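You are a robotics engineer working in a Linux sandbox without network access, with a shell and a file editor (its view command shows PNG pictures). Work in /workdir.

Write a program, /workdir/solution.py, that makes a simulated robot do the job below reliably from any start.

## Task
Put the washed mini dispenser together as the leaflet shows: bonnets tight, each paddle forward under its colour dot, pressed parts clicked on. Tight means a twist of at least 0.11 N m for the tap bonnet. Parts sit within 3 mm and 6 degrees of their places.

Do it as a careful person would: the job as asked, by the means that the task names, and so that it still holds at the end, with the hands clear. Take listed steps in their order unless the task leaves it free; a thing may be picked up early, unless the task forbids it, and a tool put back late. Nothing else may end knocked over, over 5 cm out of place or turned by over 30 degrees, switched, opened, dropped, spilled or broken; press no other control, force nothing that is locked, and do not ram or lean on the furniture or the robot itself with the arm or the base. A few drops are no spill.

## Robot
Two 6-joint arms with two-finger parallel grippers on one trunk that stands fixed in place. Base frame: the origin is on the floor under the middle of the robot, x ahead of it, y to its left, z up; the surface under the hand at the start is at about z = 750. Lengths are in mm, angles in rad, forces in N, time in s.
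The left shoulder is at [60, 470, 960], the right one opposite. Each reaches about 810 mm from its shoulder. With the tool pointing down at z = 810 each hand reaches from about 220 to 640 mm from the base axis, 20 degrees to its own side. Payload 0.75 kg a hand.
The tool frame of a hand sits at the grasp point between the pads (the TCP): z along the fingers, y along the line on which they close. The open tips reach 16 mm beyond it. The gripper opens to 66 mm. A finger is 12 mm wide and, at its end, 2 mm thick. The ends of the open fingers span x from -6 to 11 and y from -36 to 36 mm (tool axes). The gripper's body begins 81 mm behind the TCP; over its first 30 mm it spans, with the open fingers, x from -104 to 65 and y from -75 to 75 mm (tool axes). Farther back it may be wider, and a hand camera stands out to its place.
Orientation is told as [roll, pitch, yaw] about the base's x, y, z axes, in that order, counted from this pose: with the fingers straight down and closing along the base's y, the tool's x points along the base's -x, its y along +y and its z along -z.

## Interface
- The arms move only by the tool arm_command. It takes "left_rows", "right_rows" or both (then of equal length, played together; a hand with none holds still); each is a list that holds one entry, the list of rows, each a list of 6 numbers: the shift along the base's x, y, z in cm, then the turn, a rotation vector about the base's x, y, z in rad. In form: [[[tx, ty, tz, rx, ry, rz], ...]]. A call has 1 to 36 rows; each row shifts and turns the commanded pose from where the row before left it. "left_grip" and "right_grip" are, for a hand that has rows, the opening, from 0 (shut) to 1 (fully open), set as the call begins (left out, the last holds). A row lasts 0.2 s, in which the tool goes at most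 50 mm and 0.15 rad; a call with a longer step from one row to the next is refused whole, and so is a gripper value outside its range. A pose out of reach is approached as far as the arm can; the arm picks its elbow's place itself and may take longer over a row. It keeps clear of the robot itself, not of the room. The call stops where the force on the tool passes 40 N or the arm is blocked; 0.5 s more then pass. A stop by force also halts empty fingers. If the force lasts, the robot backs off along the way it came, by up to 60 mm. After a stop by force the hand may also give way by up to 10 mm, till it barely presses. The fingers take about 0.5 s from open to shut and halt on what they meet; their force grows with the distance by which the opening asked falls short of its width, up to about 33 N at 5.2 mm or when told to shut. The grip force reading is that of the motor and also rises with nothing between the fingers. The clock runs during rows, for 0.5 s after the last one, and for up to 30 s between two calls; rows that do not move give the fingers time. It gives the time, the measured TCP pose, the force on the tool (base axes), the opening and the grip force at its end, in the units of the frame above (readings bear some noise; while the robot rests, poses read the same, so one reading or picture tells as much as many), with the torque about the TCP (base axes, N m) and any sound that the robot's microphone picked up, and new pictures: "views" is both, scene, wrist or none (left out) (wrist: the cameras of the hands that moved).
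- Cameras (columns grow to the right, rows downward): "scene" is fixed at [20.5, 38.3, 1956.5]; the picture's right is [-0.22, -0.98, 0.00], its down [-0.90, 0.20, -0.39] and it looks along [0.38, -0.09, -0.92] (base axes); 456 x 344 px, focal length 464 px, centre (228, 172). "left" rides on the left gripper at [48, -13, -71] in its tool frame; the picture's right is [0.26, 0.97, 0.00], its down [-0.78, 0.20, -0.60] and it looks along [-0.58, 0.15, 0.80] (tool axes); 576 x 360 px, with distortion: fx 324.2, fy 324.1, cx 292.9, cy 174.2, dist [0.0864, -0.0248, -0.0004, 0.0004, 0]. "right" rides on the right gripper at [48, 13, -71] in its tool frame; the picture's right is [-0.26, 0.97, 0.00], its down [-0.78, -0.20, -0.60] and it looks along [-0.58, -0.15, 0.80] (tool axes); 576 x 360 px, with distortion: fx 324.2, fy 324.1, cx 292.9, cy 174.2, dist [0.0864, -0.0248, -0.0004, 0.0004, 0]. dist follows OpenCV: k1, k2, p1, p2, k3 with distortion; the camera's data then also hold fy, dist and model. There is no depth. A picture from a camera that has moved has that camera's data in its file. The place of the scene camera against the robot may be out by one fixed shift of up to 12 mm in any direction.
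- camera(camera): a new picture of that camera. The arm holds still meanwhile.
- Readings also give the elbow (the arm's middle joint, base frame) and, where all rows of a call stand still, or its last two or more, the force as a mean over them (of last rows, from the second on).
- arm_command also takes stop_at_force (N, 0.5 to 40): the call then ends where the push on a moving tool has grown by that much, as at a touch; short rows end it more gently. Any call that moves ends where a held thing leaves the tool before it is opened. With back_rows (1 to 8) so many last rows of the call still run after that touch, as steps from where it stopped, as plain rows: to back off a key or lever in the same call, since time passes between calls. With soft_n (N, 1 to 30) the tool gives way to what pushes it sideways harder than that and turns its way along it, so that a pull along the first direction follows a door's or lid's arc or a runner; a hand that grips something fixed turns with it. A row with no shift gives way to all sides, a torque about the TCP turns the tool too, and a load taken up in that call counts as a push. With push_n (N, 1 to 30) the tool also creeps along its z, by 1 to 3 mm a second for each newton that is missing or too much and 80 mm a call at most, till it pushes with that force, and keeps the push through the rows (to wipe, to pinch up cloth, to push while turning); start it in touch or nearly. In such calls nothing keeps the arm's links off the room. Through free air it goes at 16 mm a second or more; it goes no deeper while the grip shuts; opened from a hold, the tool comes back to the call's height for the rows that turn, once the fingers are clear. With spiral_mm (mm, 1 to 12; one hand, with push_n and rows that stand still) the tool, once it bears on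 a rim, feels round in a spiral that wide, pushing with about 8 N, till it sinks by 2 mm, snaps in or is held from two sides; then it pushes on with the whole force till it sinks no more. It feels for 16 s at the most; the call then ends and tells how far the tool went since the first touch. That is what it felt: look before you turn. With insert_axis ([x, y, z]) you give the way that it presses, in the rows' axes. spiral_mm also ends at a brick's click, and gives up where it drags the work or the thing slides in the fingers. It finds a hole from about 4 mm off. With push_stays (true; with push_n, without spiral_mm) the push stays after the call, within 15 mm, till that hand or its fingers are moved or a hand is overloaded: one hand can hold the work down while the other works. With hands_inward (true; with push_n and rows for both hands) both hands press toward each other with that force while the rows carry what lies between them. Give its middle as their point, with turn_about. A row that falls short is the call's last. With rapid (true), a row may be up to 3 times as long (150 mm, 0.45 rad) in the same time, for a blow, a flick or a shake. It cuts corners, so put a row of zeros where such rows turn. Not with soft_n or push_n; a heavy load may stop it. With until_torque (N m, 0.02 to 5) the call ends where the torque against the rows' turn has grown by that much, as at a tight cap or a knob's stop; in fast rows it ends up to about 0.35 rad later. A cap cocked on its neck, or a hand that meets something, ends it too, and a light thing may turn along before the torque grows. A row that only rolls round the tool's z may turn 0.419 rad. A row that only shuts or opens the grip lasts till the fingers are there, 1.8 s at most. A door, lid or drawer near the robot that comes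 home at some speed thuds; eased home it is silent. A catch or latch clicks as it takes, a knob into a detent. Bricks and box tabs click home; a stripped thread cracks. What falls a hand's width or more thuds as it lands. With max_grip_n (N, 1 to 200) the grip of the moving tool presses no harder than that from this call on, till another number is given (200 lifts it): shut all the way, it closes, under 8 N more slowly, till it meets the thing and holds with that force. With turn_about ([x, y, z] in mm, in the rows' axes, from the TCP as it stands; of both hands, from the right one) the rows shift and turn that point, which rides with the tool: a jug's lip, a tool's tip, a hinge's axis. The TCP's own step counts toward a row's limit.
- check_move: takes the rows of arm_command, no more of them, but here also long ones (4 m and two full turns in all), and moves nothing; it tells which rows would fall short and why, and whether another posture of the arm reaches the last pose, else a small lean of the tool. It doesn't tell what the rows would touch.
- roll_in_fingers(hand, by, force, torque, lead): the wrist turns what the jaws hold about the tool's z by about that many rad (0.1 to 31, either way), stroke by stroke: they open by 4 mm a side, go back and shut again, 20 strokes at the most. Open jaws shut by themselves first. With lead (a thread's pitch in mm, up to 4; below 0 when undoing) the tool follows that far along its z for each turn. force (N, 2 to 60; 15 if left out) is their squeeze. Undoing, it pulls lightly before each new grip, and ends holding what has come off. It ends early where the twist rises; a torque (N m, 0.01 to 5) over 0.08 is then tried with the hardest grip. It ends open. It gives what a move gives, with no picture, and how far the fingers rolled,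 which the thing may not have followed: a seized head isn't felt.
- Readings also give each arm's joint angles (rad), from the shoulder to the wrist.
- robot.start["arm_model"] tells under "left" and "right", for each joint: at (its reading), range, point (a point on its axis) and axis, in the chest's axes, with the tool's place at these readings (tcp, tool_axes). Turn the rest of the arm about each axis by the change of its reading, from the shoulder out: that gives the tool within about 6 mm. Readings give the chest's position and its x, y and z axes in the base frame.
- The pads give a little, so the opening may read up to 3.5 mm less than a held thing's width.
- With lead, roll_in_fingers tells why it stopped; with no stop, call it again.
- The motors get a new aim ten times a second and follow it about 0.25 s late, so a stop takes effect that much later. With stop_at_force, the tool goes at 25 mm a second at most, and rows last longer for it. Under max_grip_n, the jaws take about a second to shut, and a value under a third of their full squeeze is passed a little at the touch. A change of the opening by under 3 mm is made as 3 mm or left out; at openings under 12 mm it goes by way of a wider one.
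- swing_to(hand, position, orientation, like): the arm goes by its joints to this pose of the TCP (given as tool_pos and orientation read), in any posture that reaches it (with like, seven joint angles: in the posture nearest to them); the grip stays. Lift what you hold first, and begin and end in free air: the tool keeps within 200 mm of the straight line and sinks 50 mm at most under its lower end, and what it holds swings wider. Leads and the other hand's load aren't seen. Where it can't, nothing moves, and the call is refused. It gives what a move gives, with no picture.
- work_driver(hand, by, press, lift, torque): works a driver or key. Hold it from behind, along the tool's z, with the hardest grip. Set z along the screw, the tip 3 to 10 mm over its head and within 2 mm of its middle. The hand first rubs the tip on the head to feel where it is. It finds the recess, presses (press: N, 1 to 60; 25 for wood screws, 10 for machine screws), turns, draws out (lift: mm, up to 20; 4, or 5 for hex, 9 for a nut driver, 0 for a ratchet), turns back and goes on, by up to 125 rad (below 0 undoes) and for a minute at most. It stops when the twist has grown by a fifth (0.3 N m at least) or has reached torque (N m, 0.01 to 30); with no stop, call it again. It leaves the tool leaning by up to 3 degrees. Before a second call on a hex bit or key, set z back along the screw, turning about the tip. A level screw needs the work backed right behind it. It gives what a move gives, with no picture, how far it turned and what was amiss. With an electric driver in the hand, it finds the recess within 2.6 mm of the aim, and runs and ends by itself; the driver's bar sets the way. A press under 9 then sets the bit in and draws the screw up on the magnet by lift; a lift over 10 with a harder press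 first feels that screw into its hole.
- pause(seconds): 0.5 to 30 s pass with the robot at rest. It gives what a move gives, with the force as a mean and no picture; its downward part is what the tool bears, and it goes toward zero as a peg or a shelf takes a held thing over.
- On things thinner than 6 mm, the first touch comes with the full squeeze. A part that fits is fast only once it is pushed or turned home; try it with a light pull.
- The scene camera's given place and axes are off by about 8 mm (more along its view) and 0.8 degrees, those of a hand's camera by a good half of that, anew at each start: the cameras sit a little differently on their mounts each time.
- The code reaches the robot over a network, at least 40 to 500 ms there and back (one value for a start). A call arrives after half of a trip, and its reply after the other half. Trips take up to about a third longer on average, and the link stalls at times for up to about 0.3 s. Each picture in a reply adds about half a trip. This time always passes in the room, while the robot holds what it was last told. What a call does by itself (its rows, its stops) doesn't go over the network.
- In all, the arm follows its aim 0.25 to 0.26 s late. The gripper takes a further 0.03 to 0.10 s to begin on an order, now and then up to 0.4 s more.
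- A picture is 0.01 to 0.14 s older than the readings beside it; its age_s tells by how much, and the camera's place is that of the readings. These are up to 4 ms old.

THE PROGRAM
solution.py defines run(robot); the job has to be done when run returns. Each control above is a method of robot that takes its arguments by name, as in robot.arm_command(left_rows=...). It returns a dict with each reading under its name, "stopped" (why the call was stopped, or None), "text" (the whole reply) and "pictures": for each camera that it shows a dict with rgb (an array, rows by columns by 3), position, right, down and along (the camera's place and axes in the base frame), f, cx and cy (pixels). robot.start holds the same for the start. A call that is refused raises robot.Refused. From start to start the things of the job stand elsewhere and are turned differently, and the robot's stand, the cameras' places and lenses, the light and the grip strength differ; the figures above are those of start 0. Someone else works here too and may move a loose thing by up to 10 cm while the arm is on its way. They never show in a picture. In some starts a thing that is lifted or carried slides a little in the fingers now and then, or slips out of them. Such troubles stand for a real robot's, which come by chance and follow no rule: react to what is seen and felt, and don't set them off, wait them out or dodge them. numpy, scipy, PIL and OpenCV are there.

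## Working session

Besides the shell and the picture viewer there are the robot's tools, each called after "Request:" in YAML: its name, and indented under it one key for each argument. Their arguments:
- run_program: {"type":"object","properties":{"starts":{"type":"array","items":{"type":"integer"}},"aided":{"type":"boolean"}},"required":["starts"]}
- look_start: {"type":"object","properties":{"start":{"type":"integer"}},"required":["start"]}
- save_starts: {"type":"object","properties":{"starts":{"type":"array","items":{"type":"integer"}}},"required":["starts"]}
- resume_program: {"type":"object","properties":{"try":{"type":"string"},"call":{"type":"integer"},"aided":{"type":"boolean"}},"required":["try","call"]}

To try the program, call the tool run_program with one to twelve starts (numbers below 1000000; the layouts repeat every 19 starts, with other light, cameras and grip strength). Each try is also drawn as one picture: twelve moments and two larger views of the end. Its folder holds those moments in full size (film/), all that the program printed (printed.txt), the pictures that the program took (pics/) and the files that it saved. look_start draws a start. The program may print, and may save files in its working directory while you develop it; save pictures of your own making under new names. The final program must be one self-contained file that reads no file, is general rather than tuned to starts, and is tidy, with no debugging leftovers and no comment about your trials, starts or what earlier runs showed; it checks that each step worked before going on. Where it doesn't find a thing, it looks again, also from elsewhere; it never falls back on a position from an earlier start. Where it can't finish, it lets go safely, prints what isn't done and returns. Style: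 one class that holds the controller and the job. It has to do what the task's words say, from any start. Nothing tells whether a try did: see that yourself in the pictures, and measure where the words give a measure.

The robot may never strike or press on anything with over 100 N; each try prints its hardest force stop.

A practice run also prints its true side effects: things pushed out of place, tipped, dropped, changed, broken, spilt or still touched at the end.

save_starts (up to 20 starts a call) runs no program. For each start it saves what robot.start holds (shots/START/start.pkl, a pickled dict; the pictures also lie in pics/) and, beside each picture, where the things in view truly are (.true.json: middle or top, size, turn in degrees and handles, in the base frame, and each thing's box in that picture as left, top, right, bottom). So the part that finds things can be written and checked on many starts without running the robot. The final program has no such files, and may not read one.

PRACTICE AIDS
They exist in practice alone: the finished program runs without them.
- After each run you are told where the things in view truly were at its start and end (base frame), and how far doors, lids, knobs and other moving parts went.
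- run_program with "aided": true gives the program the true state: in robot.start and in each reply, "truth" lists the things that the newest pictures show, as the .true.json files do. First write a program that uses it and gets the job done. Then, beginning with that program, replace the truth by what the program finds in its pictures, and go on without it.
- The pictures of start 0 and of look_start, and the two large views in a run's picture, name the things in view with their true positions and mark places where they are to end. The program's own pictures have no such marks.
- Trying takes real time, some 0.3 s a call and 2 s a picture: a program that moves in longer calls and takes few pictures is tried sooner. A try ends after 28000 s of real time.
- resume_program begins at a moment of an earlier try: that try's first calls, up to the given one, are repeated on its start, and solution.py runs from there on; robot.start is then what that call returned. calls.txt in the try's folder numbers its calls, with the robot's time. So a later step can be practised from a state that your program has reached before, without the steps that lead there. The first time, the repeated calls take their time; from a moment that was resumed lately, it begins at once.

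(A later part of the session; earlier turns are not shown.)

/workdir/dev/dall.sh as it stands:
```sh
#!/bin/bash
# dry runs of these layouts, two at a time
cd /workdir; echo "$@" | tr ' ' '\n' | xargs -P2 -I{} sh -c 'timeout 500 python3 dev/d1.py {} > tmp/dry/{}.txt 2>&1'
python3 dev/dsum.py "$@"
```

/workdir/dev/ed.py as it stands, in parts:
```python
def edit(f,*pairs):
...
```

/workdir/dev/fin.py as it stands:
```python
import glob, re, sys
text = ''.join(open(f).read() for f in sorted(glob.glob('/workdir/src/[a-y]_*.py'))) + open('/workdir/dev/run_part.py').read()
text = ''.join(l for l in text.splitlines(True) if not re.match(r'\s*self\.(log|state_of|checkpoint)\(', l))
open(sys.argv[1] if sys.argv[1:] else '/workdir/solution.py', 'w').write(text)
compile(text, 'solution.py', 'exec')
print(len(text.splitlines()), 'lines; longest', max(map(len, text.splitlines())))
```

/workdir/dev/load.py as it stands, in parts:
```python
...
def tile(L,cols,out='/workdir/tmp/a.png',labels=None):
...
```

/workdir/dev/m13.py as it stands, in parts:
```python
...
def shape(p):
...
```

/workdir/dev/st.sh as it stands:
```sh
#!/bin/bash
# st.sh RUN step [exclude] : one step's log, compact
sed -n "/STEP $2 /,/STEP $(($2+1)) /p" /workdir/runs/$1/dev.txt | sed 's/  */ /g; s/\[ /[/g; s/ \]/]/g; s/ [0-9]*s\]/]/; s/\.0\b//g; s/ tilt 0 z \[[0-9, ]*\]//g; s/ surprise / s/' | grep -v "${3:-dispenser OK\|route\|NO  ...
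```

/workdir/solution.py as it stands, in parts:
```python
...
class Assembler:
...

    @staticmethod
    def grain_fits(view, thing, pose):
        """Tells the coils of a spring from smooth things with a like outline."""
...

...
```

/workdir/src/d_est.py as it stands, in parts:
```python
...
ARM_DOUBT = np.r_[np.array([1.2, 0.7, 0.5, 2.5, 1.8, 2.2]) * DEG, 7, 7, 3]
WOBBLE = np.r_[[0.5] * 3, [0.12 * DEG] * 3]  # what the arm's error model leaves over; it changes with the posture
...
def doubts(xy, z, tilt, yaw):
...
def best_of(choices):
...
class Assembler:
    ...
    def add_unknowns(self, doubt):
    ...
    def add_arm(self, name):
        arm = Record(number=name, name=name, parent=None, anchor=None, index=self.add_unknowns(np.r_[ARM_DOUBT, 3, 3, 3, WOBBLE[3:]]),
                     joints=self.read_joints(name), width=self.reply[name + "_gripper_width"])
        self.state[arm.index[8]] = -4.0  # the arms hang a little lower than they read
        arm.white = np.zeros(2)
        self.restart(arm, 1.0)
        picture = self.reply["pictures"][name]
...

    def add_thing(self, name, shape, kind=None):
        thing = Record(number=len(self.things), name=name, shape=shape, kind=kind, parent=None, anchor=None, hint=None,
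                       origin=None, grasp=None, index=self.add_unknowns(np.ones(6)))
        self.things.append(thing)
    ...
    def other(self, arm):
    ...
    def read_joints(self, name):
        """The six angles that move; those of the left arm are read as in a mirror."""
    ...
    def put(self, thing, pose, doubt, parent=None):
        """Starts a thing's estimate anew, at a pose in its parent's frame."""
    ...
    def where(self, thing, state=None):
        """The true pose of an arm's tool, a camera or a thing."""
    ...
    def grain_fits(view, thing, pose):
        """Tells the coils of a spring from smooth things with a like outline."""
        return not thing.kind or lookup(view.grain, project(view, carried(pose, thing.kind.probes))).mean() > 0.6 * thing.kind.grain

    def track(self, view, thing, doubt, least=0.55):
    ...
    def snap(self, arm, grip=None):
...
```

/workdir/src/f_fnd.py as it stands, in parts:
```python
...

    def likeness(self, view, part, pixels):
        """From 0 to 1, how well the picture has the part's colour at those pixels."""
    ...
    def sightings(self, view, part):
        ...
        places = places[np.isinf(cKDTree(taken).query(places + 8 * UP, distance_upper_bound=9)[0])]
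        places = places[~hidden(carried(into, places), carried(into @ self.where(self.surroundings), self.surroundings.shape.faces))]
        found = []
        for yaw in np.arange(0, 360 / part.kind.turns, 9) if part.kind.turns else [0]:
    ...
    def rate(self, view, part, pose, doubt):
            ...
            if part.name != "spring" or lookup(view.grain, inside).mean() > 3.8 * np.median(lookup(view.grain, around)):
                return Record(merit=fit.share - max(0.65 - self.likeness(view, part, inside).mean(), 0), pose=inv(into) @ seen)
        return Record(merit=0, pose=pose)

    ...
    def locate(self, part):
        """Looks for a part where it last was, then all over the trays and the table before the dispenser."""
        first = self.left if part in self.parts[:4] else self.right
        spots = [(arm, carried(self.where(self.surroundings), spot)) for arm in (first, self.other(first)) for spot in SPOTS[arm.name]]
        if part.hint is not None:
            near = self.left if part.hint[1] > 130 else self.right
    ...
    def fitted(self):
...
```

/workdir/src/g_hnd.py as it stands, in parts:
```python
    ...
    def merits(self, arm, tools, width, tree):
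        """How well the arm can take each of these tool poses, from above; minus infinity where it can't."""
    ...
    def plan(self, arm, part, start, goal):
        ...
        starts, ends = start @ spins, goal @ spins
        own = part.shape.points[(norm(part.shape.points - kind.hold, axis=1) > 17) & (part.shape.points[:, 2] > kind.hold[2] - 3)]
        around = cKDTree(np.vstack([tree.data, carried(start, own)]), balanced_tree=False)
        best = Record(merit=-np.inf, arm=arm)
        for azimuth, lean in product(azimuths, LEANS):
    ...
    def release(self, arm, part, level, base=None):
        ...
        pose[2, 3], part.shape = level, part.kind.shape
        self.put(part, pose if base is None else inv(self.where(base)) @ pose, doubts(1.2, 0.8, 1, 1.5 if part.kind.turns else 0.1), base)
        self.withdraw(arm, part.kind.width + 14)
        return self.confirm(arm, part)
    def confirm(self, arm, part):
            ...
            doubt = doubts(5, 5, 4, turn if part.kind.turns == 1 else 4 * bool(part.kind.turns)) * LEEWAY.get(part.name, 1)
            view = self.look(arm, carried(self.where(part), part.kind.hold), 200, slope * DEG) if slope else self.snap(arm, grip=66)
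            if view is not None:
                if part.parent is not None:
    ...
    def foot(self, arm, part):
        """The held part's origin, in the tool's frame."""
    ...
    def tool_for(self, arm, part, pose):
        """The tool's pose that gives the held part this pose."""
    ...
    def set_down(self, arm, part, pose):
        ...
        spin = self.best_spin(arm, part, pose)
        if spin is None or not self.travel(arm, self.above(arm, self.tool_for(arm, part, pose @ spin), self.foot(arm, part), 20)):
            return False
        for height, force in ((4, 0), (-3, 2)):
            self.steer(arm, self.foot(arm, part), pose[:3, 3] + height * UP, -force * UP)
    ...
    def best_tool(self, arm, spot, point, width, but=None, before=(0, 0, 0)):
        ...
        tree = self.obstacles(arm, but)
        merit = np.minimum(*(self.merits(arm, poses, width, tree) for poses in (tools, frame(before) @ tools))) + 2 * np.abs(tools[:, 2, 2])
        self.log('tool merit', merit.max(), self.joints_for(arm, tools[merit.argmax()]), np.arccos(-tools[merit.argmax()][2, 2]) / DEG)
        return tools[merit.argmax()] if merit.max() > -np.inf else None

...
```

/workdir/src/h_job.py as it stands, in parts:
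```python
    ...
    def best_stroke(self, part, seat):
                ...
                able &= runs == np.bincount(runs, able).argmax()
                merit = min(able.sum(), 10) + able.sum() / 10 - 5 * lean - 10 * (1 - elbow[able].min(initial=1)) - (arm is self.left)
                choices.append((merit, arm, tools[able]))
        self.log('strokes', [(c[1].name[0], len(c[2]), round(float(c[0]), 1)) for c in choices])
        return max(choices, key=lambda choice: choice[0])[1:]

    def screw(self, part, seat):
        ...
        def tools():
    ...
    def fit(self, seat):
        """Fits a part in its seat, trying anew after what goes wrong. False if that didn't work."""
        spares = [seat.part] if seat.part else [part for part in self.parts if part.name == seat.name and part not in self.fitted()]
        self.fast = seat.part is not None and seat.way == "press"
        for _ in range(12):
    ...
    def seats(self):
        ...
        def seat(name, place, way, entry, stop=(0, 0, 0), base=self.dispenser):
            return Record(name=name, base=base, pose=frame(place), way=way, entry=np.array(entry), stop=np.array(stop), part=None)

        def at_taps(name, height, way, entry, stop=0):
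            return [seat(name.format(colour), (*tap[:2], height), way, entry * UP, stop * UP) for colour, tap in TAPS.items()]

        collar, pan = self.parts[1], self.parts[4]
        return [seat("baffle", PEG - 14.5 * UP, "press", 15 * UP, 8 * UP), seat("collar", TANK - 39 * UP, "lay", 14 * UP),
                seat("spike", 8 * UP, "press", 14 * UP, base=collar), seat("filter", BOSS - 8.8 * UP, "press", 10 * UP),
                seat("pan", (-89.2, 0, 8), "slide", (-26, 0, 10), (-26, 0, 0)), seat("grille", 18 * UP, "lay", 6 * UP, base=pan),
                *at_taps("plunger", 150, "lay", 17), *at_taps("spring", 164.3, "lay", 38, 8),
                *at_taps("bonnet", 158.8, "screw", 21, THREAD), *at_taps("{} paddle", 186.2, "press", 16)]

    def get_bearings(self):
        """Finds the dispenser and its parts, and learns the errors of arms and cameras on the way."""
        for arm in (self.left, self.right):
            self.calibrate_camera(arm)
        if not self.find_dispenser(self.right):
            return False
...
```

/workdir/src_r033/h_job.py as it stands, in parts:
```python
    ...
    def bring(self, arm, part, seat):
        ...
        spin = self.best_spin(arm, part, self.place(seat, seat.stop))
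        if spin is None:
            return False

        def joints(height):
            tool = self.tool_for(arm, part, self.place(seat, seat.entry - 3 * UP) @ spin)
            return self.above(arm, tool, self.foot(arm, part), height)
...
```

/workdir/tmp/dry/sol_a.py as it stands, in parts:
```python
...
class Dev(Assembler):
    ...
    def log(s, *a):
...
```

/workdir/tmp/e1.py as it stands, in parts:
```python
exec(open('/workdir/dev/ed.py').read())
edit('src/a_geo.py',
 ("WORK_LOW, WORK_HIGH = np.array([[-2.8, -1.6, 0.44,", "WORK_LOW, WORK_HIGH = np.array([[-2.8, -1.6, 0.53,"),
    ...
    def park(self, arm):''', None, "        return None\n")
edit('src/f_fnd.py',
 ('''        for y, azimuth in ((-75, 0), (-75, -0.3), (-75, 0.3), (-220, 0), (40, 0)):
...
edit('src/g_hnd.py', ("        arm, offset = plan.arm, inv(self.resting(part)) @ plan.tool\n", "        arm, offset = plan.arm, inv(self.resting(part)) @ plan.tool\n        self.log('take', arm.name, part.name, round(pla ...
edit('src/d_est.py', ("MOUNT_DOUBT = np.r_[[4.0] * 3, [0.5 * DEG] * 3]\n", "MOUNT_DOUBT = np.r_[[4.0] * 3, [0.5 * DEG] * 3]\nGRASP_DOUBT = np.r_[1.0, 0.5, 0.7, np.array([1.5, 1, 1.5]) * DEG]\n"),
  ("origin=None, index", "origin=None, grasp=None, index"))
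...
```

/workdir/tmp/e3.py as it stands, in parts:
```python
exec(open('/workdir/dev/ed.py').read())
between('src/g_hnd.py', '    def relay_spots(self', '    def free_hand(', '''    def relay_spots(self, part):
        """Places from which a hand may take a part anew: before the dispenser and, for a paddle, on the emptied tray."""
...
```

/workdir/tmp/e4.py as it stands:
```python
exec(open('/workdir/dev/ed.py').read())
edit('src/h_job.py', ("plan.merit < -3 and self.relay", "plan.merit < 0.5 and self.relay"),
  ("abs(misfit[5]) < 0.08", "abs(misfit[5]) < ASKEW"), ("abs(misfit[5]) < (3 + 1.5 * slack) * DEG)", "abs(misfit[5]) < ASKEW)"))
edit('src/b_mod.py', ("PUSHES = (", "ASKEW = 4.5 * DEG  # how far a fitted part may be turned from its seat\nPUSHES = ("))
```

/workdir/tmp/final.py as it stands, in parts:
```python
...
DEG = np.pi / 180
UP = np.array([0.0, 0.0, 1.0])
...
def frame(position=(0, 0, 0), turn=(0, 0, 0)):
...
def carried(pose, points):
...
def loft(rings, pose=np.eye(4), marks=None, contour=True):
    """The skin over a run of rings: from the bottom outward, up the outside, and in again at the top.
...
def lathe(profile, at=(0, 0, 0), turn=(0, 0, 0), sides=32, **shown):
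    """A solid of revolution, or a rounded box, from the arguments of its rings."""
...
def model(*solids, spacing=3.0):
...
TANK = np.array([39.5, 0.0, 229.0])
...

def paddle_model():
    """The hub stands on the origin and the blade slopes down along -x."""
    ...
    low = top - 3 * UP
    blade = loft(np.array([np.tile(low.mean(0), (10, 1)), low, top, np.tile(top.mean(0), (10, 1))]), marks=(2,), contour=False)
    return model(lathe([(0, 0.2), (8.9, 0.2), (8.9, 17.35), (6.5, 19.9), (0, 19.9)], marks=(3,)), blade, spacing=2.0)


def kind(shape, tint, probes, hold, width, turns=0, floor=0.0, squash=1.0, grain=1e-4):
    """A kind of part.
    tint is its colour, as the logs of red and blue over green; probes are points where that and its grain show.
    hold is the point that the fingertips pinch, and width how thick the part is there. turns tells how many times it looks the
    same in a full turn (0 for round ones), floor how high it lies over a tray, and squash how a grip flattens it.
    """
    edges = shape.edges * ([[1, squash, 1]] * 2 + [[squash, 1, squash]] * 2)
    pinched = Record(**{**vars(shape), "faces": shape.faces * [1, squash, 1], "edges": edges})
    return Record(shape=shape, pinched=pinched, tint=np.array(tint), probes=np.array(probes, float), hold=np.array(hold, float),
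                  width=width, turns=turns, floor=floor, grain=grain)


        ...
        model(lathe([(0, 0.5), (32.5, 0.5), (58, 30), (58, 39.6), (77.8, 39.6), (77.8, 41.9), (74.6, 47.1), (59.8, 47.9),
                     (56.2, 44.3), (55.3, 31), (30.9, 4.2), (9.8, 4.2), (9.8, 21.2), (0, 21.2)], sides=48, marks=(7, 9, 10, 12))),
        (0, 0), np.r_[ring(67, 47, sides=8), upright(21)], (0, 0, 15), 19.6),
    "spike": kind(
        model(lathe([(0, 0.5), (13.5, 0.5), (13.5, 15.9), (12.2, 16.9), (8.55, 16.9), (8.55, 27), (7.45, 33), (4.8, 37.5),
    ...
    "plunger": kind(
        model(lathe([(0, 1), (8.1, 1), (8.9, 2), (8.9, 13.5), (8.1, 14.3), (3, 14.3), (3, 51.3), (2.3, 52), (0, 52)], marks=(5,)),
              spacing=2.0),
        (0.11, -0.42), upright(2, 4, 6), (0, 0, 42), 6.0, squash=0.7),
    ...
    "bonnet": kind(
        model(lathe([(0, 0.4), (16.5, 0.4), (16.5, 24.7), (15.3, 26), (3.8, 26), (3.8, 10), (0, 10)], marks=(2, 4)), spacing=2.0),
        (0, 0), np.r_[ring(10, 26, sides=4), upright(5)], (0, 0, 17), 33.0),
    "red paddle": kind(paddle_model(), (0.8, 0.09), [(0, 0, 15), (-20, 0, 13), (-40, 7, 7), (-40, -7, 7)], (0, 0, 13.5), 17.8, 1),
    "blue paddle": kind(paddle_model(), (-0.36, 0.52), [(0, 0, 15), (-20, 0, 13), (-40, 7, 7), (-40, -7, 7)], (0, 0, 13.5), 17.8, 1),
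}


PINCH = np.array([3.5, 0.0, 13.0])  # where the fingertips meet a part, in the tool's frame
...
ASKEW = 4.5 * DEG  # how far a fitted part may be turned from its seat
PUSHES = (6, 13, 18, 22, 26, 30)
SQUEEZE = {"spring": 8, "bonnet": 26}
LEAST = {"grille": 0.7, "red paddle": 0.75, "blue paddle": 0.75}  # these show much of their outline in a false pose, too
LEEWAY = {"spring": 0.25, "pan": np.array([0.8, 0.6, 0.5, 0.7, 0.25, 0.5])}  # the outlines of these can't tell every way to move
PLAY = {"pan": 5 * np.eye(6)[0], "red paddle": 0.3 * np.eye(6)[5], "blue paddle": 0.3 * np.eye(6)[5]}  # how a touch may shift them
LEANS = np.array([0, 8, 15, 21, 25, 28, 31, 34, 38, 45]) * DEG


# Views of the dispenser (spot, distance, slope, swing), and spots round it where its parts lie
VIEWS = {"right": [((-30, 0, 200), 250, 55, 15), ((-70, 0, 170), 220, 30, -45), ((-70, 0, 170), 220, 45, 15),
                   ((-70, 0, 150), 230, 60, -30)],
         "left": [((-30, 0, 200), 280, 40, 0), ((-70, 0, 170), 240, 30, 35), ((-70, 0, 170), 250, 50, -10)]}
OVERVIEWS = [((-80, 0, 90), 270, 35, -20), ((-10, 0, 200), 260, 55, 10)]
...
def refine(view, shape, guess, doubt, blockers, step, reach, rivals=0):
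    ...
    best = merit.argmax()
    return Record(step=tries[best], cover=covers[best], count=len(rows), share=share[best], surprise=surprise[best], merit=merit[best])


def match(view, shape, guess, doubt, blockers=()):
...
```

```bash
cd /workdir; dev/st.sh 037_start164 10 'route|pic .* (dispenser|collar|filter|spike|pan|grille|baffle|spring|plunger)' 200 | cut -c1-230 | tail -60
```

```text
[508] stroke 11 3.2 twist -0.04 off [-1.61 -2.65 18.21] <[440, 27, 924] yaw 22> <[531, -20, 870] yaw -89> F [-10.2 10.2 0.7] w 32 q3 1.14 lag [7. 20. 6. -1. -1. 10.] Tz 0.07 
[510] pic 135 left dispenser OK share 0.71 n 89 s2.2 step [-1.05 -1.17 -1.95 -0.03 0.3 -0.18]
[510] pic 135 left dispenser OK share 0.71 n 89 s1.5 step [-1.06 -1.18 -1.97 -0.03 0.29 -0.18]
[510] pic 135 left dispenser OK share 0.72 n 89 s0.7 step [-1.05 -1.16 -1.95 -0.03 0.31 -0.19]
[510] pic 135 left bonnet OK share 0.68 n 190 s1.6 step [-0.02 -0.93 0.24 0.24 0.03 -0.09]
[510] pic 135 left bonnet OK share 0.70 n 190 s1.4 step [-0.02 -0.94 0.09 0.33 -0. -0.1]
[510] pic 135 left bonnet OK share 0.73 n 190 s0.8 step [-0.04 -0.97 -0.09 0.52 -0.01 -0.11]
[510] bonnet [-0.16 -0.15 1.85 0.17 0.14 0.]
[511] stroke 12 2.8 twist 0.04 off [0.24 -1.14 18.55] <[440, 27, 924] yaw -49> <[531, -20, 870] yaw -89> F [-7.7 8.2 1.] w 31.5 q3 1.14 lag [3. 24. -1. -2. 7. 12.] Tz 0.08 
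[513] stroke 13 2.4 twist -0.06 off [-1. 0.53 17.94] <[439, 26, 923] yaw -124> <[531, -20, 870] yaw -89> F [-12.4 13.9 3.2] w 32.1 q3 1.15 lag [2. 26. -3. 2. -1. 5.] Tz 0.03 
[515] stroke 14 2 twist 0.43 off [-1.05 -2.42 17.23] <[439, 25, 923] yaw 168> <[530, -21, 870] yaw -89> F [-9.4 8.8 1.2] w 31.5 q3 1.14 lag [6. 22. 3. 0. 4. 41.] Tz 0.48 
[517] >> stopped in row 26 (left hand): the held thing left the tool; the commanded pose is now the measured one
[517] stroke 15 1.6 twist -0.02 off [-6.9 -1.49 11.03] <[437, 2, 923] yaw 173> <[533, -35, 870] yaw -83> F [0.2 -0.6 2.1] w 0 q3 1.16 lag [0. 0. 0. 0. 0. 0.] Tz -0.03 
[519] route 1 2 30 [12.19 20.]
[520] route 1 2 30 [20. 20.]
[522] pic 136 right dispenser NO share 0.22 n 154 s0.9 step [0.75 -0.66 -0.46 0.05 0.04 -0.03]
[522] pic 136 right dispenser OK share 0.73 n 128 s5.1 step [-14.49 -4.6 -5.65 -0.25 4.97 -2.53]
[522] pic 136 right dispenser OK share 0.77 n 129 s1.8 step [-14. -4.32 -5.55 -0.3 5.55 -2.79]
[522] pic 136 right pan OK share 0.86 n 256 s1.6 step [0.13 -0.28 -0.3 -0.03 0.44 -0.18]
[522] pic 136 right pan OK share 0.84 n 256 s1.3 step [0.16 -0.31 -0.23 -0.03 0.44 -0.21]
[522] pic 136 right pan OK share 0.85 n 256 s1.3 step [0.16 -0.33 -0.22 -0.03 0.44 -0.22]
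[522] route 1 2 30 [20. 20.]
[524] pic 137 right dispenser OK share 0.92 n 121 s0.7 step [-0.51 0.41 0.65 0.01 -0. -0.01]
[525] pic 138 right dispenser OK share 0.92 n 120 s2 step [0.45 -0.7 -0.38 0.04 0.03 -0.01]
[525] pic 138 right collar OK share 0.83 n 324 s2 step [0.5 -0.03 -0.03 -0.02 0.04 -0.05]
[525] pic 138 right spike OK share 0.88 n 91 s2.8 step [0.79 -0.04 -0.45 -0.15 0.04 -0.06]
[525] pic 138 right bonnet OK share 0.93 n 67 s1.4 step [-0.35 -0.9 0.66 -0.09 0.01 0.01]
[525] misfit bonnet [0.23 -0.26 0.59 -0.03 -0.09 -0.] False <[437, 2, 923] yaw 175> <[533, -35, 870] yaw -83>
[525] strokes [('r', 0, 0), ('r', 0, -0.7), ('r', 0, -1.3), ('r', 8, 5.2), ('r', 9, 6.3), ('r', 9, 6.8), ('r', 10, 7.2), ('r', 10, 7.5), ('r', 10, 7.7), ('r', 6, 2.7), ('l', 0, -1), ('l', 0, -1.7), ('
[525] route 1 2 43 [20. 7.21]
[527] pic 139 right dispenser NO None
[527] pic 139 right dispenser NO None
[527] pic 139 right dispenser NO None
[527] pic 139 right bonnet OK share 0.92 n 149 s2.1 step [1.02 -0.69 -0.53 0.52 -0.08 -0.18]
[527] bonnet [0.19 -0.26 0.35 0.1 0.4 -0.01]
[530] stroke 0 -0.4 twist 0.16 off [-0.78 0.72 13.51] <[437, 2, 923] yaw 173> <[533, -35, 870] yaw -83> F [-0.2 -2.4 -1.3] w 31.6 q3 1.41 lag [2. 2. 3. -5. 6. 18.] Tz 0.25 
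[532] stroke 1 -0.5 twist 0.04 off [-0.11 1.2 14.49] <[437, 1, 923] yaw 174> <[532, -35, 870] yaw -83> F [2.8 -0.4 -2.5] w 31.8 q3 1.41 lag [3. 3. 4. -13. 9. 29.] Tz 0.23 
[534] stroke 2 -0.7 twist 0.08 off [0.84 1.87 16.] <[436, 1, 923] yaw 174> <[532, -35, 870] yaw -83> F [2.2 1.9 0.6] w 32 q3 1.41 lag [3. 3. 7. -11. 11. 28.] Tz 0.24 
[536] stroke 3 -0.8 twist 0.14 off [-0.41 1.45 14.71] <[436, 1, 923] yaw 174> <[532, -35, 870] yaw -83> F [4. 2. -1.5] w 31.8 q3 1.41 lag [1. 3. 5. -6. 7. 22.] Tz 0.36 
[538] pic 140 right dispenser OK share 0.88 n 26 s1.8 step [1.62 -1.07 -0.95 0. -0.02 0.1]
[538] pic 140 right dispenser OK share 0.92 n 26 s1.4 step [1.6 -1.13 -0.92 -0. -0.04 0.11]
[538] pic 140 right dispenser OK share 0.83 n 24 s1 step [1.56 -1.08 -1.04 -0.01 -0.05 0.09]
[538] pic 140 right bonnet OK share 0.85 n 216 s1.5 step [-0.03 0.1 -0.54 0.27 0.03 0.04]
[538] pic 140 right bonnet OK share 0.91 n 217 s1.4 step [-0.05 0.1 -0.64 0.31 -0. 0.04]
[538] pic 140 right bonnet OK share 0.90 n 217 s0.8 step [-0.06 0.11 -0.84 0.4 -0.06 0.05]
[538] bonnet [-0.16 -0.34 0.08 0.21 0.21 -0.01]
[540] stroke 4 -0.9 twist 0.07 off [0.89 0.16 15.07] <[436, 0, 923] yaw 174> <[532, -35, 870] yaw -83> F [0.3 -1.4 -2.3] w 31.6 q3 1.41 lag [6. 2. 8. -13. 4. 28.] Tz 0.17 
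[542] stroke 5 -1.1 twist 0.19 off [1.43 1.29 16.36] <[435, 0, 923] yaw 174> <[531, -36, 870] yaw -82> F [6.8 6.6 0.4] w 31.8 q3 1.41 lag [5. 3. 9. -16. 8. 33.] Tz 0.39 
[544] stroke 6 -1.2 twist 0.10 off [1.33 0.74 16.78] <[434, -1, 923] yaw 174> <[531, -36, 870] yaw -82> F [4.7 3.5 -0.6] w 31.8 q3 1.41 lag [5. 5. 7. -13. 8. 25.] Tz 0.21 
[546] stroke 7 -1.3 twist 0.14 off [1.21 1.04 16.1] <[434, -1, 923] yaw 175> <[531, -36, 870] yaw -82> F [4. 1.8 -0.3] w 31.6 q3 1.41 lag [5. 3. 9. -16. 6. 30.] Tz 0.31 
[548] pic 141 right dispenser OK share 0.86 n 21 s2.2 step [0.95 -0.54 -1.45 0.12 0.69 -0.2]
[548] pic 141 right dispenser OK share 0.86 n 22 s1.5 step [0.98 -0.5 -1.44 0.12 0.72 -0.2]
[548] pic 141 right dispenser OK share 0.90 n 21 s0.7 step [1.04 -0.5 -1.47 0.12 0.75 -0.19]
[548] pic 141 right bonnet OK share 0.86 n 220 s1.2 step [0.19 0.26 -0.43 0.14 0.03 0.14]
[548] pic 141 right bonnet OK share 0.87 n 220 s1 step [0.21 0.25 -0.46 0.17 0.04 0.19]
[548] pic 141 right bonnet OK share 0.89 n 221 s0.6 step [0.21 0.25 -0.57 0.24 0.02 0.23]
[548] bonnet [-0.16 -0.02 0.21 0.19 0.02 -0.]
[550] misfit bonnet [-0.16 -0.02 0.21 0.19 0.02 -0.] True <[434, -2, 923] yaw 175> <[531, -37, 870] yaw -82>
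[550] CHECKPOINT done 10 bonnet 550
[550] STEP 11 bonnet
```

```bash
cd /workdir; python3 - <<'E'
exec(open('/workdir/dev/ed.py').read())
edit('src/b_mod.py' if 'def paddle_model' in open('/workdir/src/b_mod.py').read() else 'src/a_geo.py',
("""    blade = loft(np.array([np.tile(low.mean(0), (10, 1)), low, top, np.tile(top.mean(0), (10, 1))]), marks=(2,), contour=False)
    return model(lathe([(0, 0.2), (8.9, 0.2), (8.9, 17.35), (6.5, 19.9), (0, 19.9)], marks=(3,)), blade, spacing=2.0)
""","""    blade = np.array([np.tile(low.mean(0), (10, 1)), low, top, np.tile(top.mean(0), (10, 1))])
    return model(lathe([(0, 0.2), (8.9, 0.2), (8.9, 17.35), (6.5, 19.9), (0, 19.9)], marks=(3,)),
                 loft(blade, marks=(2,), contour=False), spacing=2.0)
"""))
edit('src/b_mod.py',
("""    hold is the point that the fingertips pinch, and width how thick the part is there. turns tells how many times it looks the
    same in a full turn (0 for round ones), floor how high it lies over a tray, and squash how a grip flattens it.
""","""    hold is the point that the fingertips pinch, and width how thick the part is there. turns tells how many times
    it looks the same in a full turn (0 for round ones), floor how high it lies over a tray, and squash how a grip
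    flattens it.
"""),
("""    return Record(shape=shape, pinched=pinched, tint=np.array(tint), probes=np.array(probes, float), hold=np.array(hold, float),
                  width=width, turns=turns, floor=floor, grain=grain)
""","""    return Record(shape=shape, pinched=pinched, tint=np.array(tint), probes=np.array(probes, float),
                  hold=np.array(hold, float), width=width, turns=turns, floor=floor, grain=grain)
"""),
("""(0, 21.2)], sides=48, marks=(7, 9, 10, 12))),
""","""(0, 21.2)],
                    sides=48, marks=(7, 9, 10, 12))),
"""),
("""(2.3, 52), (0, 52)], marks=(5,)),
              spacing=2.0),""","""(2.3, 52), (0, 52)],
                    marks=(5,)), spacing=2.0),"""),
("""(3.8, 10), (0, 10)], marks=(2, 4)), spacing=2.0),""","""(3.8, 10), (0, 10)],
                    marks=(2, 4)), spacing=2.0),"""),
("""    "red paddle": kind(paddle_model(), (0.8, 0.09), [(0, 0, 15), (-20, 0, 13), (-40, 7, 7), (-40, -7, 7)], (0, 0, 13.5), 17.8, 1),
    "blue paddle": kind(paddle_model(), (-0.36, 0.52), [(0, 0, 15), (-20, 0, 13), (-40, 7, 7), (-40, -7, 7)], (0, 0, 13.5), 17.8, 1),
}

""","""    **{colour + " paddle": kind(
        paddle_model(), tint, [(0, 0, 15), (-20, 0, 13), (-40, 7, 7), (-40, -7, 7)], (0, 0, 13.5), 17.8, turns=1)
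       for colour, tint in (("red", (0.8, 0.09)), ("blue", (-0.36, 0.52)))},
}
"""),
("""PUSHES = (6, 13, 18, 22, 26, 30)
SQUEEZE = {"spring": 8, "bonnet": 26}
LEAST = {"grille": 0.7, "red paddle": 0.75, "blue paddle": 0.75}  # these show much of their outline in a false pose, too
LEEWAY = {"spring": 0.25, "pan": np.array([0.8, 0.6, 0.5, 0.7, 0.25, 0.5])}  # the outlines of these can't tell every way to move
PLAY = {"pan": 5 * np.eye(6)[0], "red paddle": 0.3 * np.eye(6)[5], "blue paddle": 0.3 * np.eye(6)[5]}  # how a touch may shift them
LEANS = np.array([0, 8, 15, 21, 25, 28, 31, 34, 38, 45]) * DEG


""","""PUSHES = (6, 13, 18, 22, 26, 30)
SQUEEZE = {"spring": 8, "bonnet": 26}
LEANS = np.array([0, 8, 15, 21, 25, 28, 31, 34, 38, 45]) * DEG

# The share of their outline that has to show of parts that show much of it in a false pose, too
LEAST = {"grille": 0.7, "red paddle": 0.75, "blue paddle": 0.75}
# How much less a match may move the parts whose outlines can't tell every way to move
LEEWAY = {"spring": 0.25, "pan": np.array([0.8, 0.6, 0.5, 0.7, 0.25, 0.5])}
# How a later touch may shift a fitted part
PLAY = {"pan": 5 * np.eye(6)[0], "red paddle": 0.3 * np.eye(6)[5], "blue paddle": 0.3 * np.eye(6)[5]}

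"""))
edit('src/c_vis.py',
("""    return Record(step=tries[best], cover=covers[best], count=len(rows), share=share[best], surprise=surprise[best], merit=merit[best])
""","""    return Record(step=tries[best], cover=covers[best], count=len(rows), share=share[best], surprise=surprise[best],
                  merit=merit[best])
"""))
edit('src/d_est.py',
("""        arm = Record(number=name, name=name, parent=None, anchor=None, index=self.add_unknowns(np.r_[ARM_DOUBT, 3, 3, 3, WOBBLE[3:]]),
                     joints=self.read_joints(name), width=self.reply[name + "_gripper_width"])
        self.state[arm.index[8]] = -4.0  # the arms hang a little lower than they read
        arm.white = np.zeros(2)
""","""        arm = Record(number=name, name=name, parent=None, anchor=None, white=np.zeros(2),
                     joints=self.read_joints(name), width=self.reply[name + "_gripper_width"],
                     index=self.add_unknowns(np.r_[ARM_DOUBT, 3, 3, 3, WOBBLE[3:]]))
        self.state[arm.index[8]] = -4.0  # the arms hang a little lower than they read
"""),
("""        return not thing.kind or lookup(view.grain, project(view, carried(pose, thing.kind.probes))).mean() > 0.6 * thing.kind.grain
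""","""        kind = thing.kind
        return not kind or lookup(view.grain, project(view, carried(pose, kind.probes))).mean() > 0.6 * kind.grain
"""))
edit('src/f_fnd.py',
("""        places = places[~hidden(carried(into, places), carried(into @ self.where(self.surroundings), self.surroundings.shape.faces))]
""","""        backdrop = carried(into @ self.where(self.surroundings), self.surroundings.shape.faces)
        places = places[~hidden(carried(into, places), backdrop)]
"""),
("""                return Record(merit=fit.share - max(0.65 - self.likeness(view, part, inside).mean(), 0), pose=inv(into) @ seen)
""","""                off_colour = max(0.65 - self.likeness(view, part, inside).mean(), 0)
                return Record(merit=fit.share - off_colour, pose=inv(into) @ seen)
"""),
("""        first = self.left if part in self.parts[:4] else self.right
        spots = [(arm, carried(self.where(self.surroundings), spot)) for arm in (first, self.other(first)) for spot in SPOTS[arm.name]]
""","""        first, table = self.left if part in self.parts[:4] else self.right, self.where(self.surroundings)
        spots = [(arm, carried(table, spot)) for arm in (first, self.other(first)) for spot in SPOTS[arm.name]]
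"""))
edit('src/g_hnd.py',
("""        own = part.shape.points[(norm(part.shape.points - kind.hold, axis=1) > 17) & (part.shape.points[:, 2] > kind.hold[2] - 3)]
""","""        own = part.shape.points
        own = own[(norm(own - kind.hold, axis=1) > 17) & (own[:, 2] > kind.hold[2] - 3)]
"""),
("""        self.put(part, pose if base is None else inv(self.where(base)) @ pose, doubts(1.2, 0.8, 1, 1.5 if part.kind.turns else 0.1), base)
""","""        doubt = doubts(1.2, 0.8, 1, 1.5 if part.kind.turns else 0.1)
        self.put(part, pose if base is None else inv(self.where(base)) @ pose, doubt, base)
"""),
("""            view = self.look(arm, carried(self.where(part), part.kind.hold), 200, slope * DEG) if slope else self.snap(arm, grip=66)
""","""            spot = carried(self.where(part), part.kind.hold)
            view = self.look(arm, spot, 200, slope * DEG) if slope else self.snap(arm, grip=66)
"""),
("""        if spin is None or not self.travel(arm, self.above(arm, self.tool_for(arm, part, pose @ spin), self.foot(arm, part), 20)):
            return False
""","""        if spin is None:
            return False
        if not self.travel(arm, self.above(arm, self.tool_for(arm, part, pose @ spin), self.foot(arm, part), 20)):
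            return False
"""),
("""        merit = np.minimum(*(self.merits(arm, poses, width, tree) for poses in (tools, frame(before) @ tools))) + 2 * np.abs(tools[:, 2, 2])
""","""        merit = np.minimum(*(self.merits(arm, poses, width, tree) for poses in (tools, frame(before) @ tools)))
        merit += 2 * np.abs(tools[:, 2, 2])
"""))
edit('src/h_job.py',
("""                merit = min(able.sum(), 10) + able.sum() / 10 - 5 * lean - 10 * (1 - elbow[able].min(initial=1)) - (arm is self.left)
                choices.append((merit, arm, tools[able]))
        self.log('strokes', [(c[1].name[0], len(c[2]), round(float(c[0]), 1)) for c in choices])
        return max(choices, key=lambda choice: choice[0])[1:]
""","""                strain = 5 * lean + 10 * (1 - elbow[able].min(initial=1)) + (arm is self.left)
                choices.append(Record(merit=min(able.sum(), 10) + able.sum() / 10 - strain, arm=arm, tools=tools[able]))
        self.log('strokes', [(c.arm.name[0], len(c.tools), round(float(c.merit), 1)) for c in choices])
        best = best_of(choices)
        return best.arm, best.tools
"""),
("""        spares = [seat.part] if seat.part else [part for part in self.parts if part.name == seat.name and part not in self.fitted()]
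""","""        spares = [part for part in self.parts if part.name == seat.name and part not in self.fitted()]
        spares = [seat.part] if seat.part else spares
"""),
("""            return Record(name=name, base=base, pose=frame(place), way=way, entry=np.array(entry), stop=np.array(stop), part=None)
""","""            return Record(name=name, base=base, pose=frame(place), way=way, entry=np.array(entry), stop=np.array(stop),
                          part=None)
"""),
("""            return [seat(name.format(colour), (*tap[:2], height), way, entry * UP, stop * UP) for colour, tap in TAPS.items()]
""","""            return [seat(name.format(colour), (*tap[:2], height), way, entry * UP, stop * UP)
                    for colour, tap in TAPS.items()]
"""),
("""        return [seat("baffle", PEG - 14.5 * UP, "press", 15 * UP, 8 * UP), seat("collar", TANK - 39 * UP, "lay", 14 * UP),
                seat("spike", 8 * UP, "press", 14 * UP, base=collar), seat("filter", BOSS - 8.8 * UP, "press", 10 * UP),
                seat("pan", (-89.2, 0, 8), "slide", (-26, 0, 10), (-26, 0, 0)), seat("grille", 18 * UP, "lay", 6 * UP, base=pan),
                *at_taps("plunger", 150, "lay", 17), *at_taps("spring", 164.3, "lay", 38, 8),
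                *at_taps("bonnet", 158.8, "screw", 21, THREAD), *at_taps("{} paddle", 186.2, "press", 16)]
""","""        return [seat("baffle", PEG - 14.5 * UP, "press", 15 * UP, 8 * UP),
                seat("collar", TANK - 39 * UP, "lay", 14 * UP),
                seat("spike", 8 * UP, "press", 14 * UP, base=collar),
                seat("filter", BOSS - 8.8 * UP, "press", 10 * UP),
                seat("pan", (-89.2, 0, 8), "slide", (-26, 0, 10), (-26, 0, 0)),
                seat("grille", 18 * UP, "lay", 6 * UP, base=pan),
                *at_taps("plunger", 150, "lay", 17),
                *at_taps("spring", 164.3, "lay", 38, 8),
                *at_taps("bonnet", 158.8, "screw", 21, THREAD),
                *at_taps("{} paddle", 186.2, "press", 16)]
"""))
E
python3 dev/fin.py tmp/final.py; awk 'length>124 {print FNR": "length": "$0}' tmp/final.py; grep -n "number" tmp/final.py; grep -n "\.number" dev/*.py | head -5
```

```text
1703 lines; longest 124
131:    marks numbers the rings that show as edges (by default, those where the skin bends sharply); contour tells
565:        arm = Record(number=name, name=name, parent=None, anchor=None, white=np.zeros(2),
577:        thing = Record(number=len(self.things), name=name, shape=shape, kind=kind, parent=None, anchor=None, hint=None,
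dev/d2.py:7:        q=j.joints_for(R,j.place(S[5])@grasp); p=j.joints_for(R,j.seen[part.number]@grasp)
dev/d2.py:9:    print(n,*out, j.joints_for(R,j.seen[j.parts[4].number]@spun(np.pi)@frame((27.5,0,15))@tool_axes(-np.pi/2,0)@frame(-PINCH))[2:3])
dev/d6.py:4:    for p in j.parts[4:]: j.put(p,j.seen[p.number],np.ones(6))
dev/d9.py:5:    p=[p for p in j.parts if p.name==s.name and p.number not in used][0]; used.append(p.number); j.put(p,s.pose,np.ones(6),s.base)
dev/d9.py:7:    if p.number not in used: j.put(p,j.seen[p.number],np.ones(6))
```

```bash
cd /workdir; python3 - <<'E'
exec(open('/workdir/dev/ed.py').read())
edit('src/d_est.py',("""    def add_thing(self, name, shape, kind=None):
""","""    def add_thing(self, name, shape, kind=None):
        \"\"\"A thing that isn't found yet. Its number tells it from others of its kind.\"\"\"
"""))
E
cat > dev/lint.py <<'E'
import ast, sys, re, collections
src=open(sys.argv[1]).read(); t=ast.parse(src)
words=collections.Counter(re.findall(r'[A-Za-z_]\w*',src))
for n in ast.walk(t):
    if isinstance(n,ast.FunctionDef):
        if words[n.name]<2: print('unused def',n.name)
        st={x.id for x in ast.walk(n) if isinstance(x,ast.Name) and isinstance(x.ctx,ast.Store)}|{a.arg for a in n.args.args}
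        ld={x.id for x in ast.walk(n) if isinstance(x,ast.Name) and isinstance(x.ctx,ast.Load)}
        if st-ld-{'_'}: print(n.name,'unused',st-ld-{'_'})
for n in t.body:
    if isinstance(n,ast.Assign):
        for x in ast.walk(n.targets[0]):
            if isinstance(x,ast.Name) and words[x.id]<2: print('unused const',x.id)
    if isinstance(n,(ast.Import,ast.ImportFrom)):
        for a in n.names:
            if words[a.asname or a.name]<2: print('unused import',a.name)
E
python3 dev/fin.py tmp/final.py; python3 dev/lint.py tmp/final.py; sed -n 1,80p dev/dry.py
```

```text
1704 lines; longest 124
unused def __init__
likeness unused {'self'}
# kinematic dry run: perfect arm, perfect sight
exec(open('/workdir/dev/load.py').read())
import json
NAMES={'tank baffle':'baffle','bottle collar':'collar','bottle spike':'spike','air filter':'filter','drip pan':'pan','drip grille':'grille','tap plunger':'plunger','tap spring':'spring','tap bonnet':'bonnet','red paddle':'red paddle','blue paddle':'blue paddle'}
NOMINAL=[('pan',(62,-295)),('grille',(-24,-295)),('plunger',(-158,-183)),('plunger',(-96,-183)),('spring',(-158,-233)),('spring',(-96,-233)),('bonnet',(-158,-289)),('bonnet',(-96,-289)),('red paddle',(-106,-347)),('blue paddle',(-106,-407)),('collar',(-100,250)),('baffle',(40,240)),('spike',(-105,385)),('filter',(5,375))]
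class Fake:
    Refused=Exception
    def __init__(s,n): s.start=pickle.load(open(f'/workdir/shots/{n}/start.pkl','rb'))
class Dry(Assembler):
    verbose=False
    def __init__(s,n,shift=(0,0)):
        super().__init__(Fake(n)); s.calls=0; s.rows=0; s.reply=dict(s.reply,left_gripper_force=0,left_grip_force=9,right_grip_force=9); s.seen={}
        T=[]
        for f in glob.glob(f'/workdir/shots/{n}/pics/*.true.json'):
            t=json.load(open(f)); t=t if isinstance(t,list) else t['things']
            T+=[u for u in t if not any(u['name']==v['name'] and norm(np.subtract(u['centre'],v['centre']))<5 for v in T)]
        d=[t for t in T if t['name']=='mini dispenser'][0]; sh=np.r_[shift,0]
        s.D=frame(np.r_[d['centre'][:2],TABLE]+sh)@spun((d['yaw']+90)*DEG)
        for p in s.parts:
            c=[t for t in T if NAMES.get(t['name'])==p.name]
            if c:
                t=c[0]; T.remove(t); pose=frame(np.r_[t['centre'][:2],TRAY_FLOOR+p.kind.floor]+sh)@spun((t['yaw']+90)*DEG)
                if 'paddle' in p.name: pose=pose@frame((19.5,0,0))
            else:
                for nm,xy in NOMINAL:
                    pose=frame(s.D[:3,3]+[*xy,4+p.kind.floor])
                    if nm==p.name and all(norm(pose[:2,3]-q[:2,3])>25 for q in s.seen.values()): break
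            s.seen[p.number]=pose
    def log(s,*a):
        if s.verbose: print('   ',*a)
    def state_of(s,*a): pass
    def true(s,*a): return ''
    def checkpoint(s,*a): pass
    def take_view(s,arm): return Record(arm=arm,tint=np.zeros((2,2,2)),smooth=np.arange(12.).reshape(2,2,3))
    def snap(s,arm,grip=None):
        if grip is not None: arm.width=grip
        s.calls+=1; return s.take_view(arm)
    def observe(s,view,thing,*a,**k): return True
    def track(s,*a,**k): return True
    def review(s,view,things): return []
    def shown(s,*a): return 0
    def spot_dispenser(s,view): s.put(s.dispenser,s.D,np.ones(6)); return True
    def search(s,view,part): s.put(part,s.seen[part.number],np.ones(6)); return True
    def adapt(s,*a): pass
    def send(s,arm,steps,grip=None,**o):
        s.calls+=1; s.rows+=len(steps); a=np.array(steps); assert norm(a[:,:3],axis=1).max()<50 and norm(a[:,3:],axis=1).max()<.15
        if grip is not None:
            near=[p for p in s.parts if p.anchor is not None and norm(carried(s.where(p),[p.kind.hold,p.kind.hold*[-1,-1,1]])-carried(s.where(arm),PINCH),axis=1).min()<9]
            arm.width=max(grip,max(p.kind.width for p in near)-1 if near else 0)
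        if getattr(s,'part',None): s.reply[arm.name+'_torque']=[0,0,.4*(s.misfit(*s.part)[2]<0.01 and grip==0)]
        return True
    def follow(s,arm,path,force=None,**o):
        r=super().follow(arm,path,force,**o); arm.joints=np.array(path[-1]); return r
    def screw(s,part,seat):
        s.reply['stopped']=None; s.reply['right_torque']=s.reply['left_torque']=[0,0,0]; s.part=(part,seat); super().screw(part,seat); s.part=None
    def calibrate_camera(s,arm): s.park(arm)
    def press(s,part,seat):
        super().press(part,seat); part.anchor=seat.pose.copy()
    def do_step(s,seat):
        k=[q is seat for q in s.steps].index(True); s.log('STEP',k,seat.name); ok=super().do_step(seat)
        if not ok: s.log('FAILED',k)
        return ok
    def steer(s,arm,point,place,force=None,**o):
        for _ in range(3):
            q=arm.joints.copy(); q[FINE]+=np.linalg.solve(s.leverage(arm,q,point)[:,FINE],place-carried(s.where(arm),point)); arm.joints=q
        s.calls+=1; s.rows+=6
        if force is not None and force[2]<-15: s.fast=True
        return True
```

```bash
cd /workdir; python3 - <<'E'
exec(open('/workdir/dev/ed.py').read())
edit('src/f_fnd.py',("    def likeness(self, view, part, pixels):","    @staticmethod\n    def likeness(view, part, pixels):"))
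E
cat dev/load.py | head -20; dev/dall.sh 6 3 2>&1 | tail -8; python3 dev/fin.py; python3 -c "import solution"; cp -r src src_r038; grep -nE "log|state_of|checkpoint|tag|true\b|DG" solution.py | head -20
```

```text
import sys,glob,pickle,time,os
os.environ.setdefault('OMP_NUM_THREADS','1')
sys.path.insert(0,'/workdir/dev')
SRC=''.join(open(f).read() for f in sorted(glob.glob('/workdir/src/[a-y]_*.py')))
open('/workdir/tmp/all.py','w').write(SRC)
exec(compile(SRC,'/workdir/tmp/all.py','exec'))
np.set_printoptions(linewidth=200,suppress=True,precision=2)
DG=np.array([1,1,1,57.3,57.3,57.3])
def overlay(view,items,box=None,scale=2,rot=True,gain=True,dots=True):
    """items: (shape, pose in camera, blockers)"""
    im=view.rgb.copy()
    if box is None: box=(0,0,576,360)
    x0,y0,x1,y1=[int(v) for v in box]; x0=max(x0,0);y0=max(y0,0)
    im=im[y0:y1,x0:x1]
    if gain: im=255*np.clip(im/np.percentile(im,99.7),0,1)**0.85
    fr=view.free[y0:y1,x0:x1]; im[(fr==0)&(cv2.dilate(fr,np.ones((3,3)))>0)]=(255,160,0)
    im=cv2.resize(im.astype(np.uint8),None,fx=scale,fy=scale,interpolation=cv2.INTER_CUBIC)
    for sh,T,bl in items:
        P,_=outline(view,sh,T,bl,count=900,spacing=max(7/scale,1.2))
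        for u in project(view,P): cv2.circle(im,np.int32(((u-[x0,y0]+.5)*scale-.5)*16),13,(255,0,255),-1,cv2.LINE_AA,4)
6 B81 |0: |1: |2: |3: |4: |5: |6: |7: |8: |9: |10: Sr9 |11: Sr12 |12: |13: total 586 5765 64.663312
3 B3 |0: |1: |2: |3: |4: |5: |6: |7: |8: |9: |10: Sl11 |11: Sr11 |12: |13: total 524 5102 63.585148
1705 lines; longest 124
252:    tint is its colour, as the logs of red and blue over green; probes are points where that and its grain show.
371:    logs = np.log(view.smooth + 10)
372:    view.tint = logs[..., [0, 2]] - logs[..., [1]]
373:    view.grain = cv2.GaussianBlur(np.abs(logs - cv2.GaussianBlur(logs, (0, 0), 2.0)).mean(2), (0, 0), 1.5)
375:        colours = cv2.GaussianBlur(np.log(rgb + 15), (0, 0), blur) @ CONTRAST.T
485:        nearest = (np.log(contrasts + 1e-30) - off ** 2).argmax(2)
612:        """The true pose of an arm's tool, a camera or a thing."""
```

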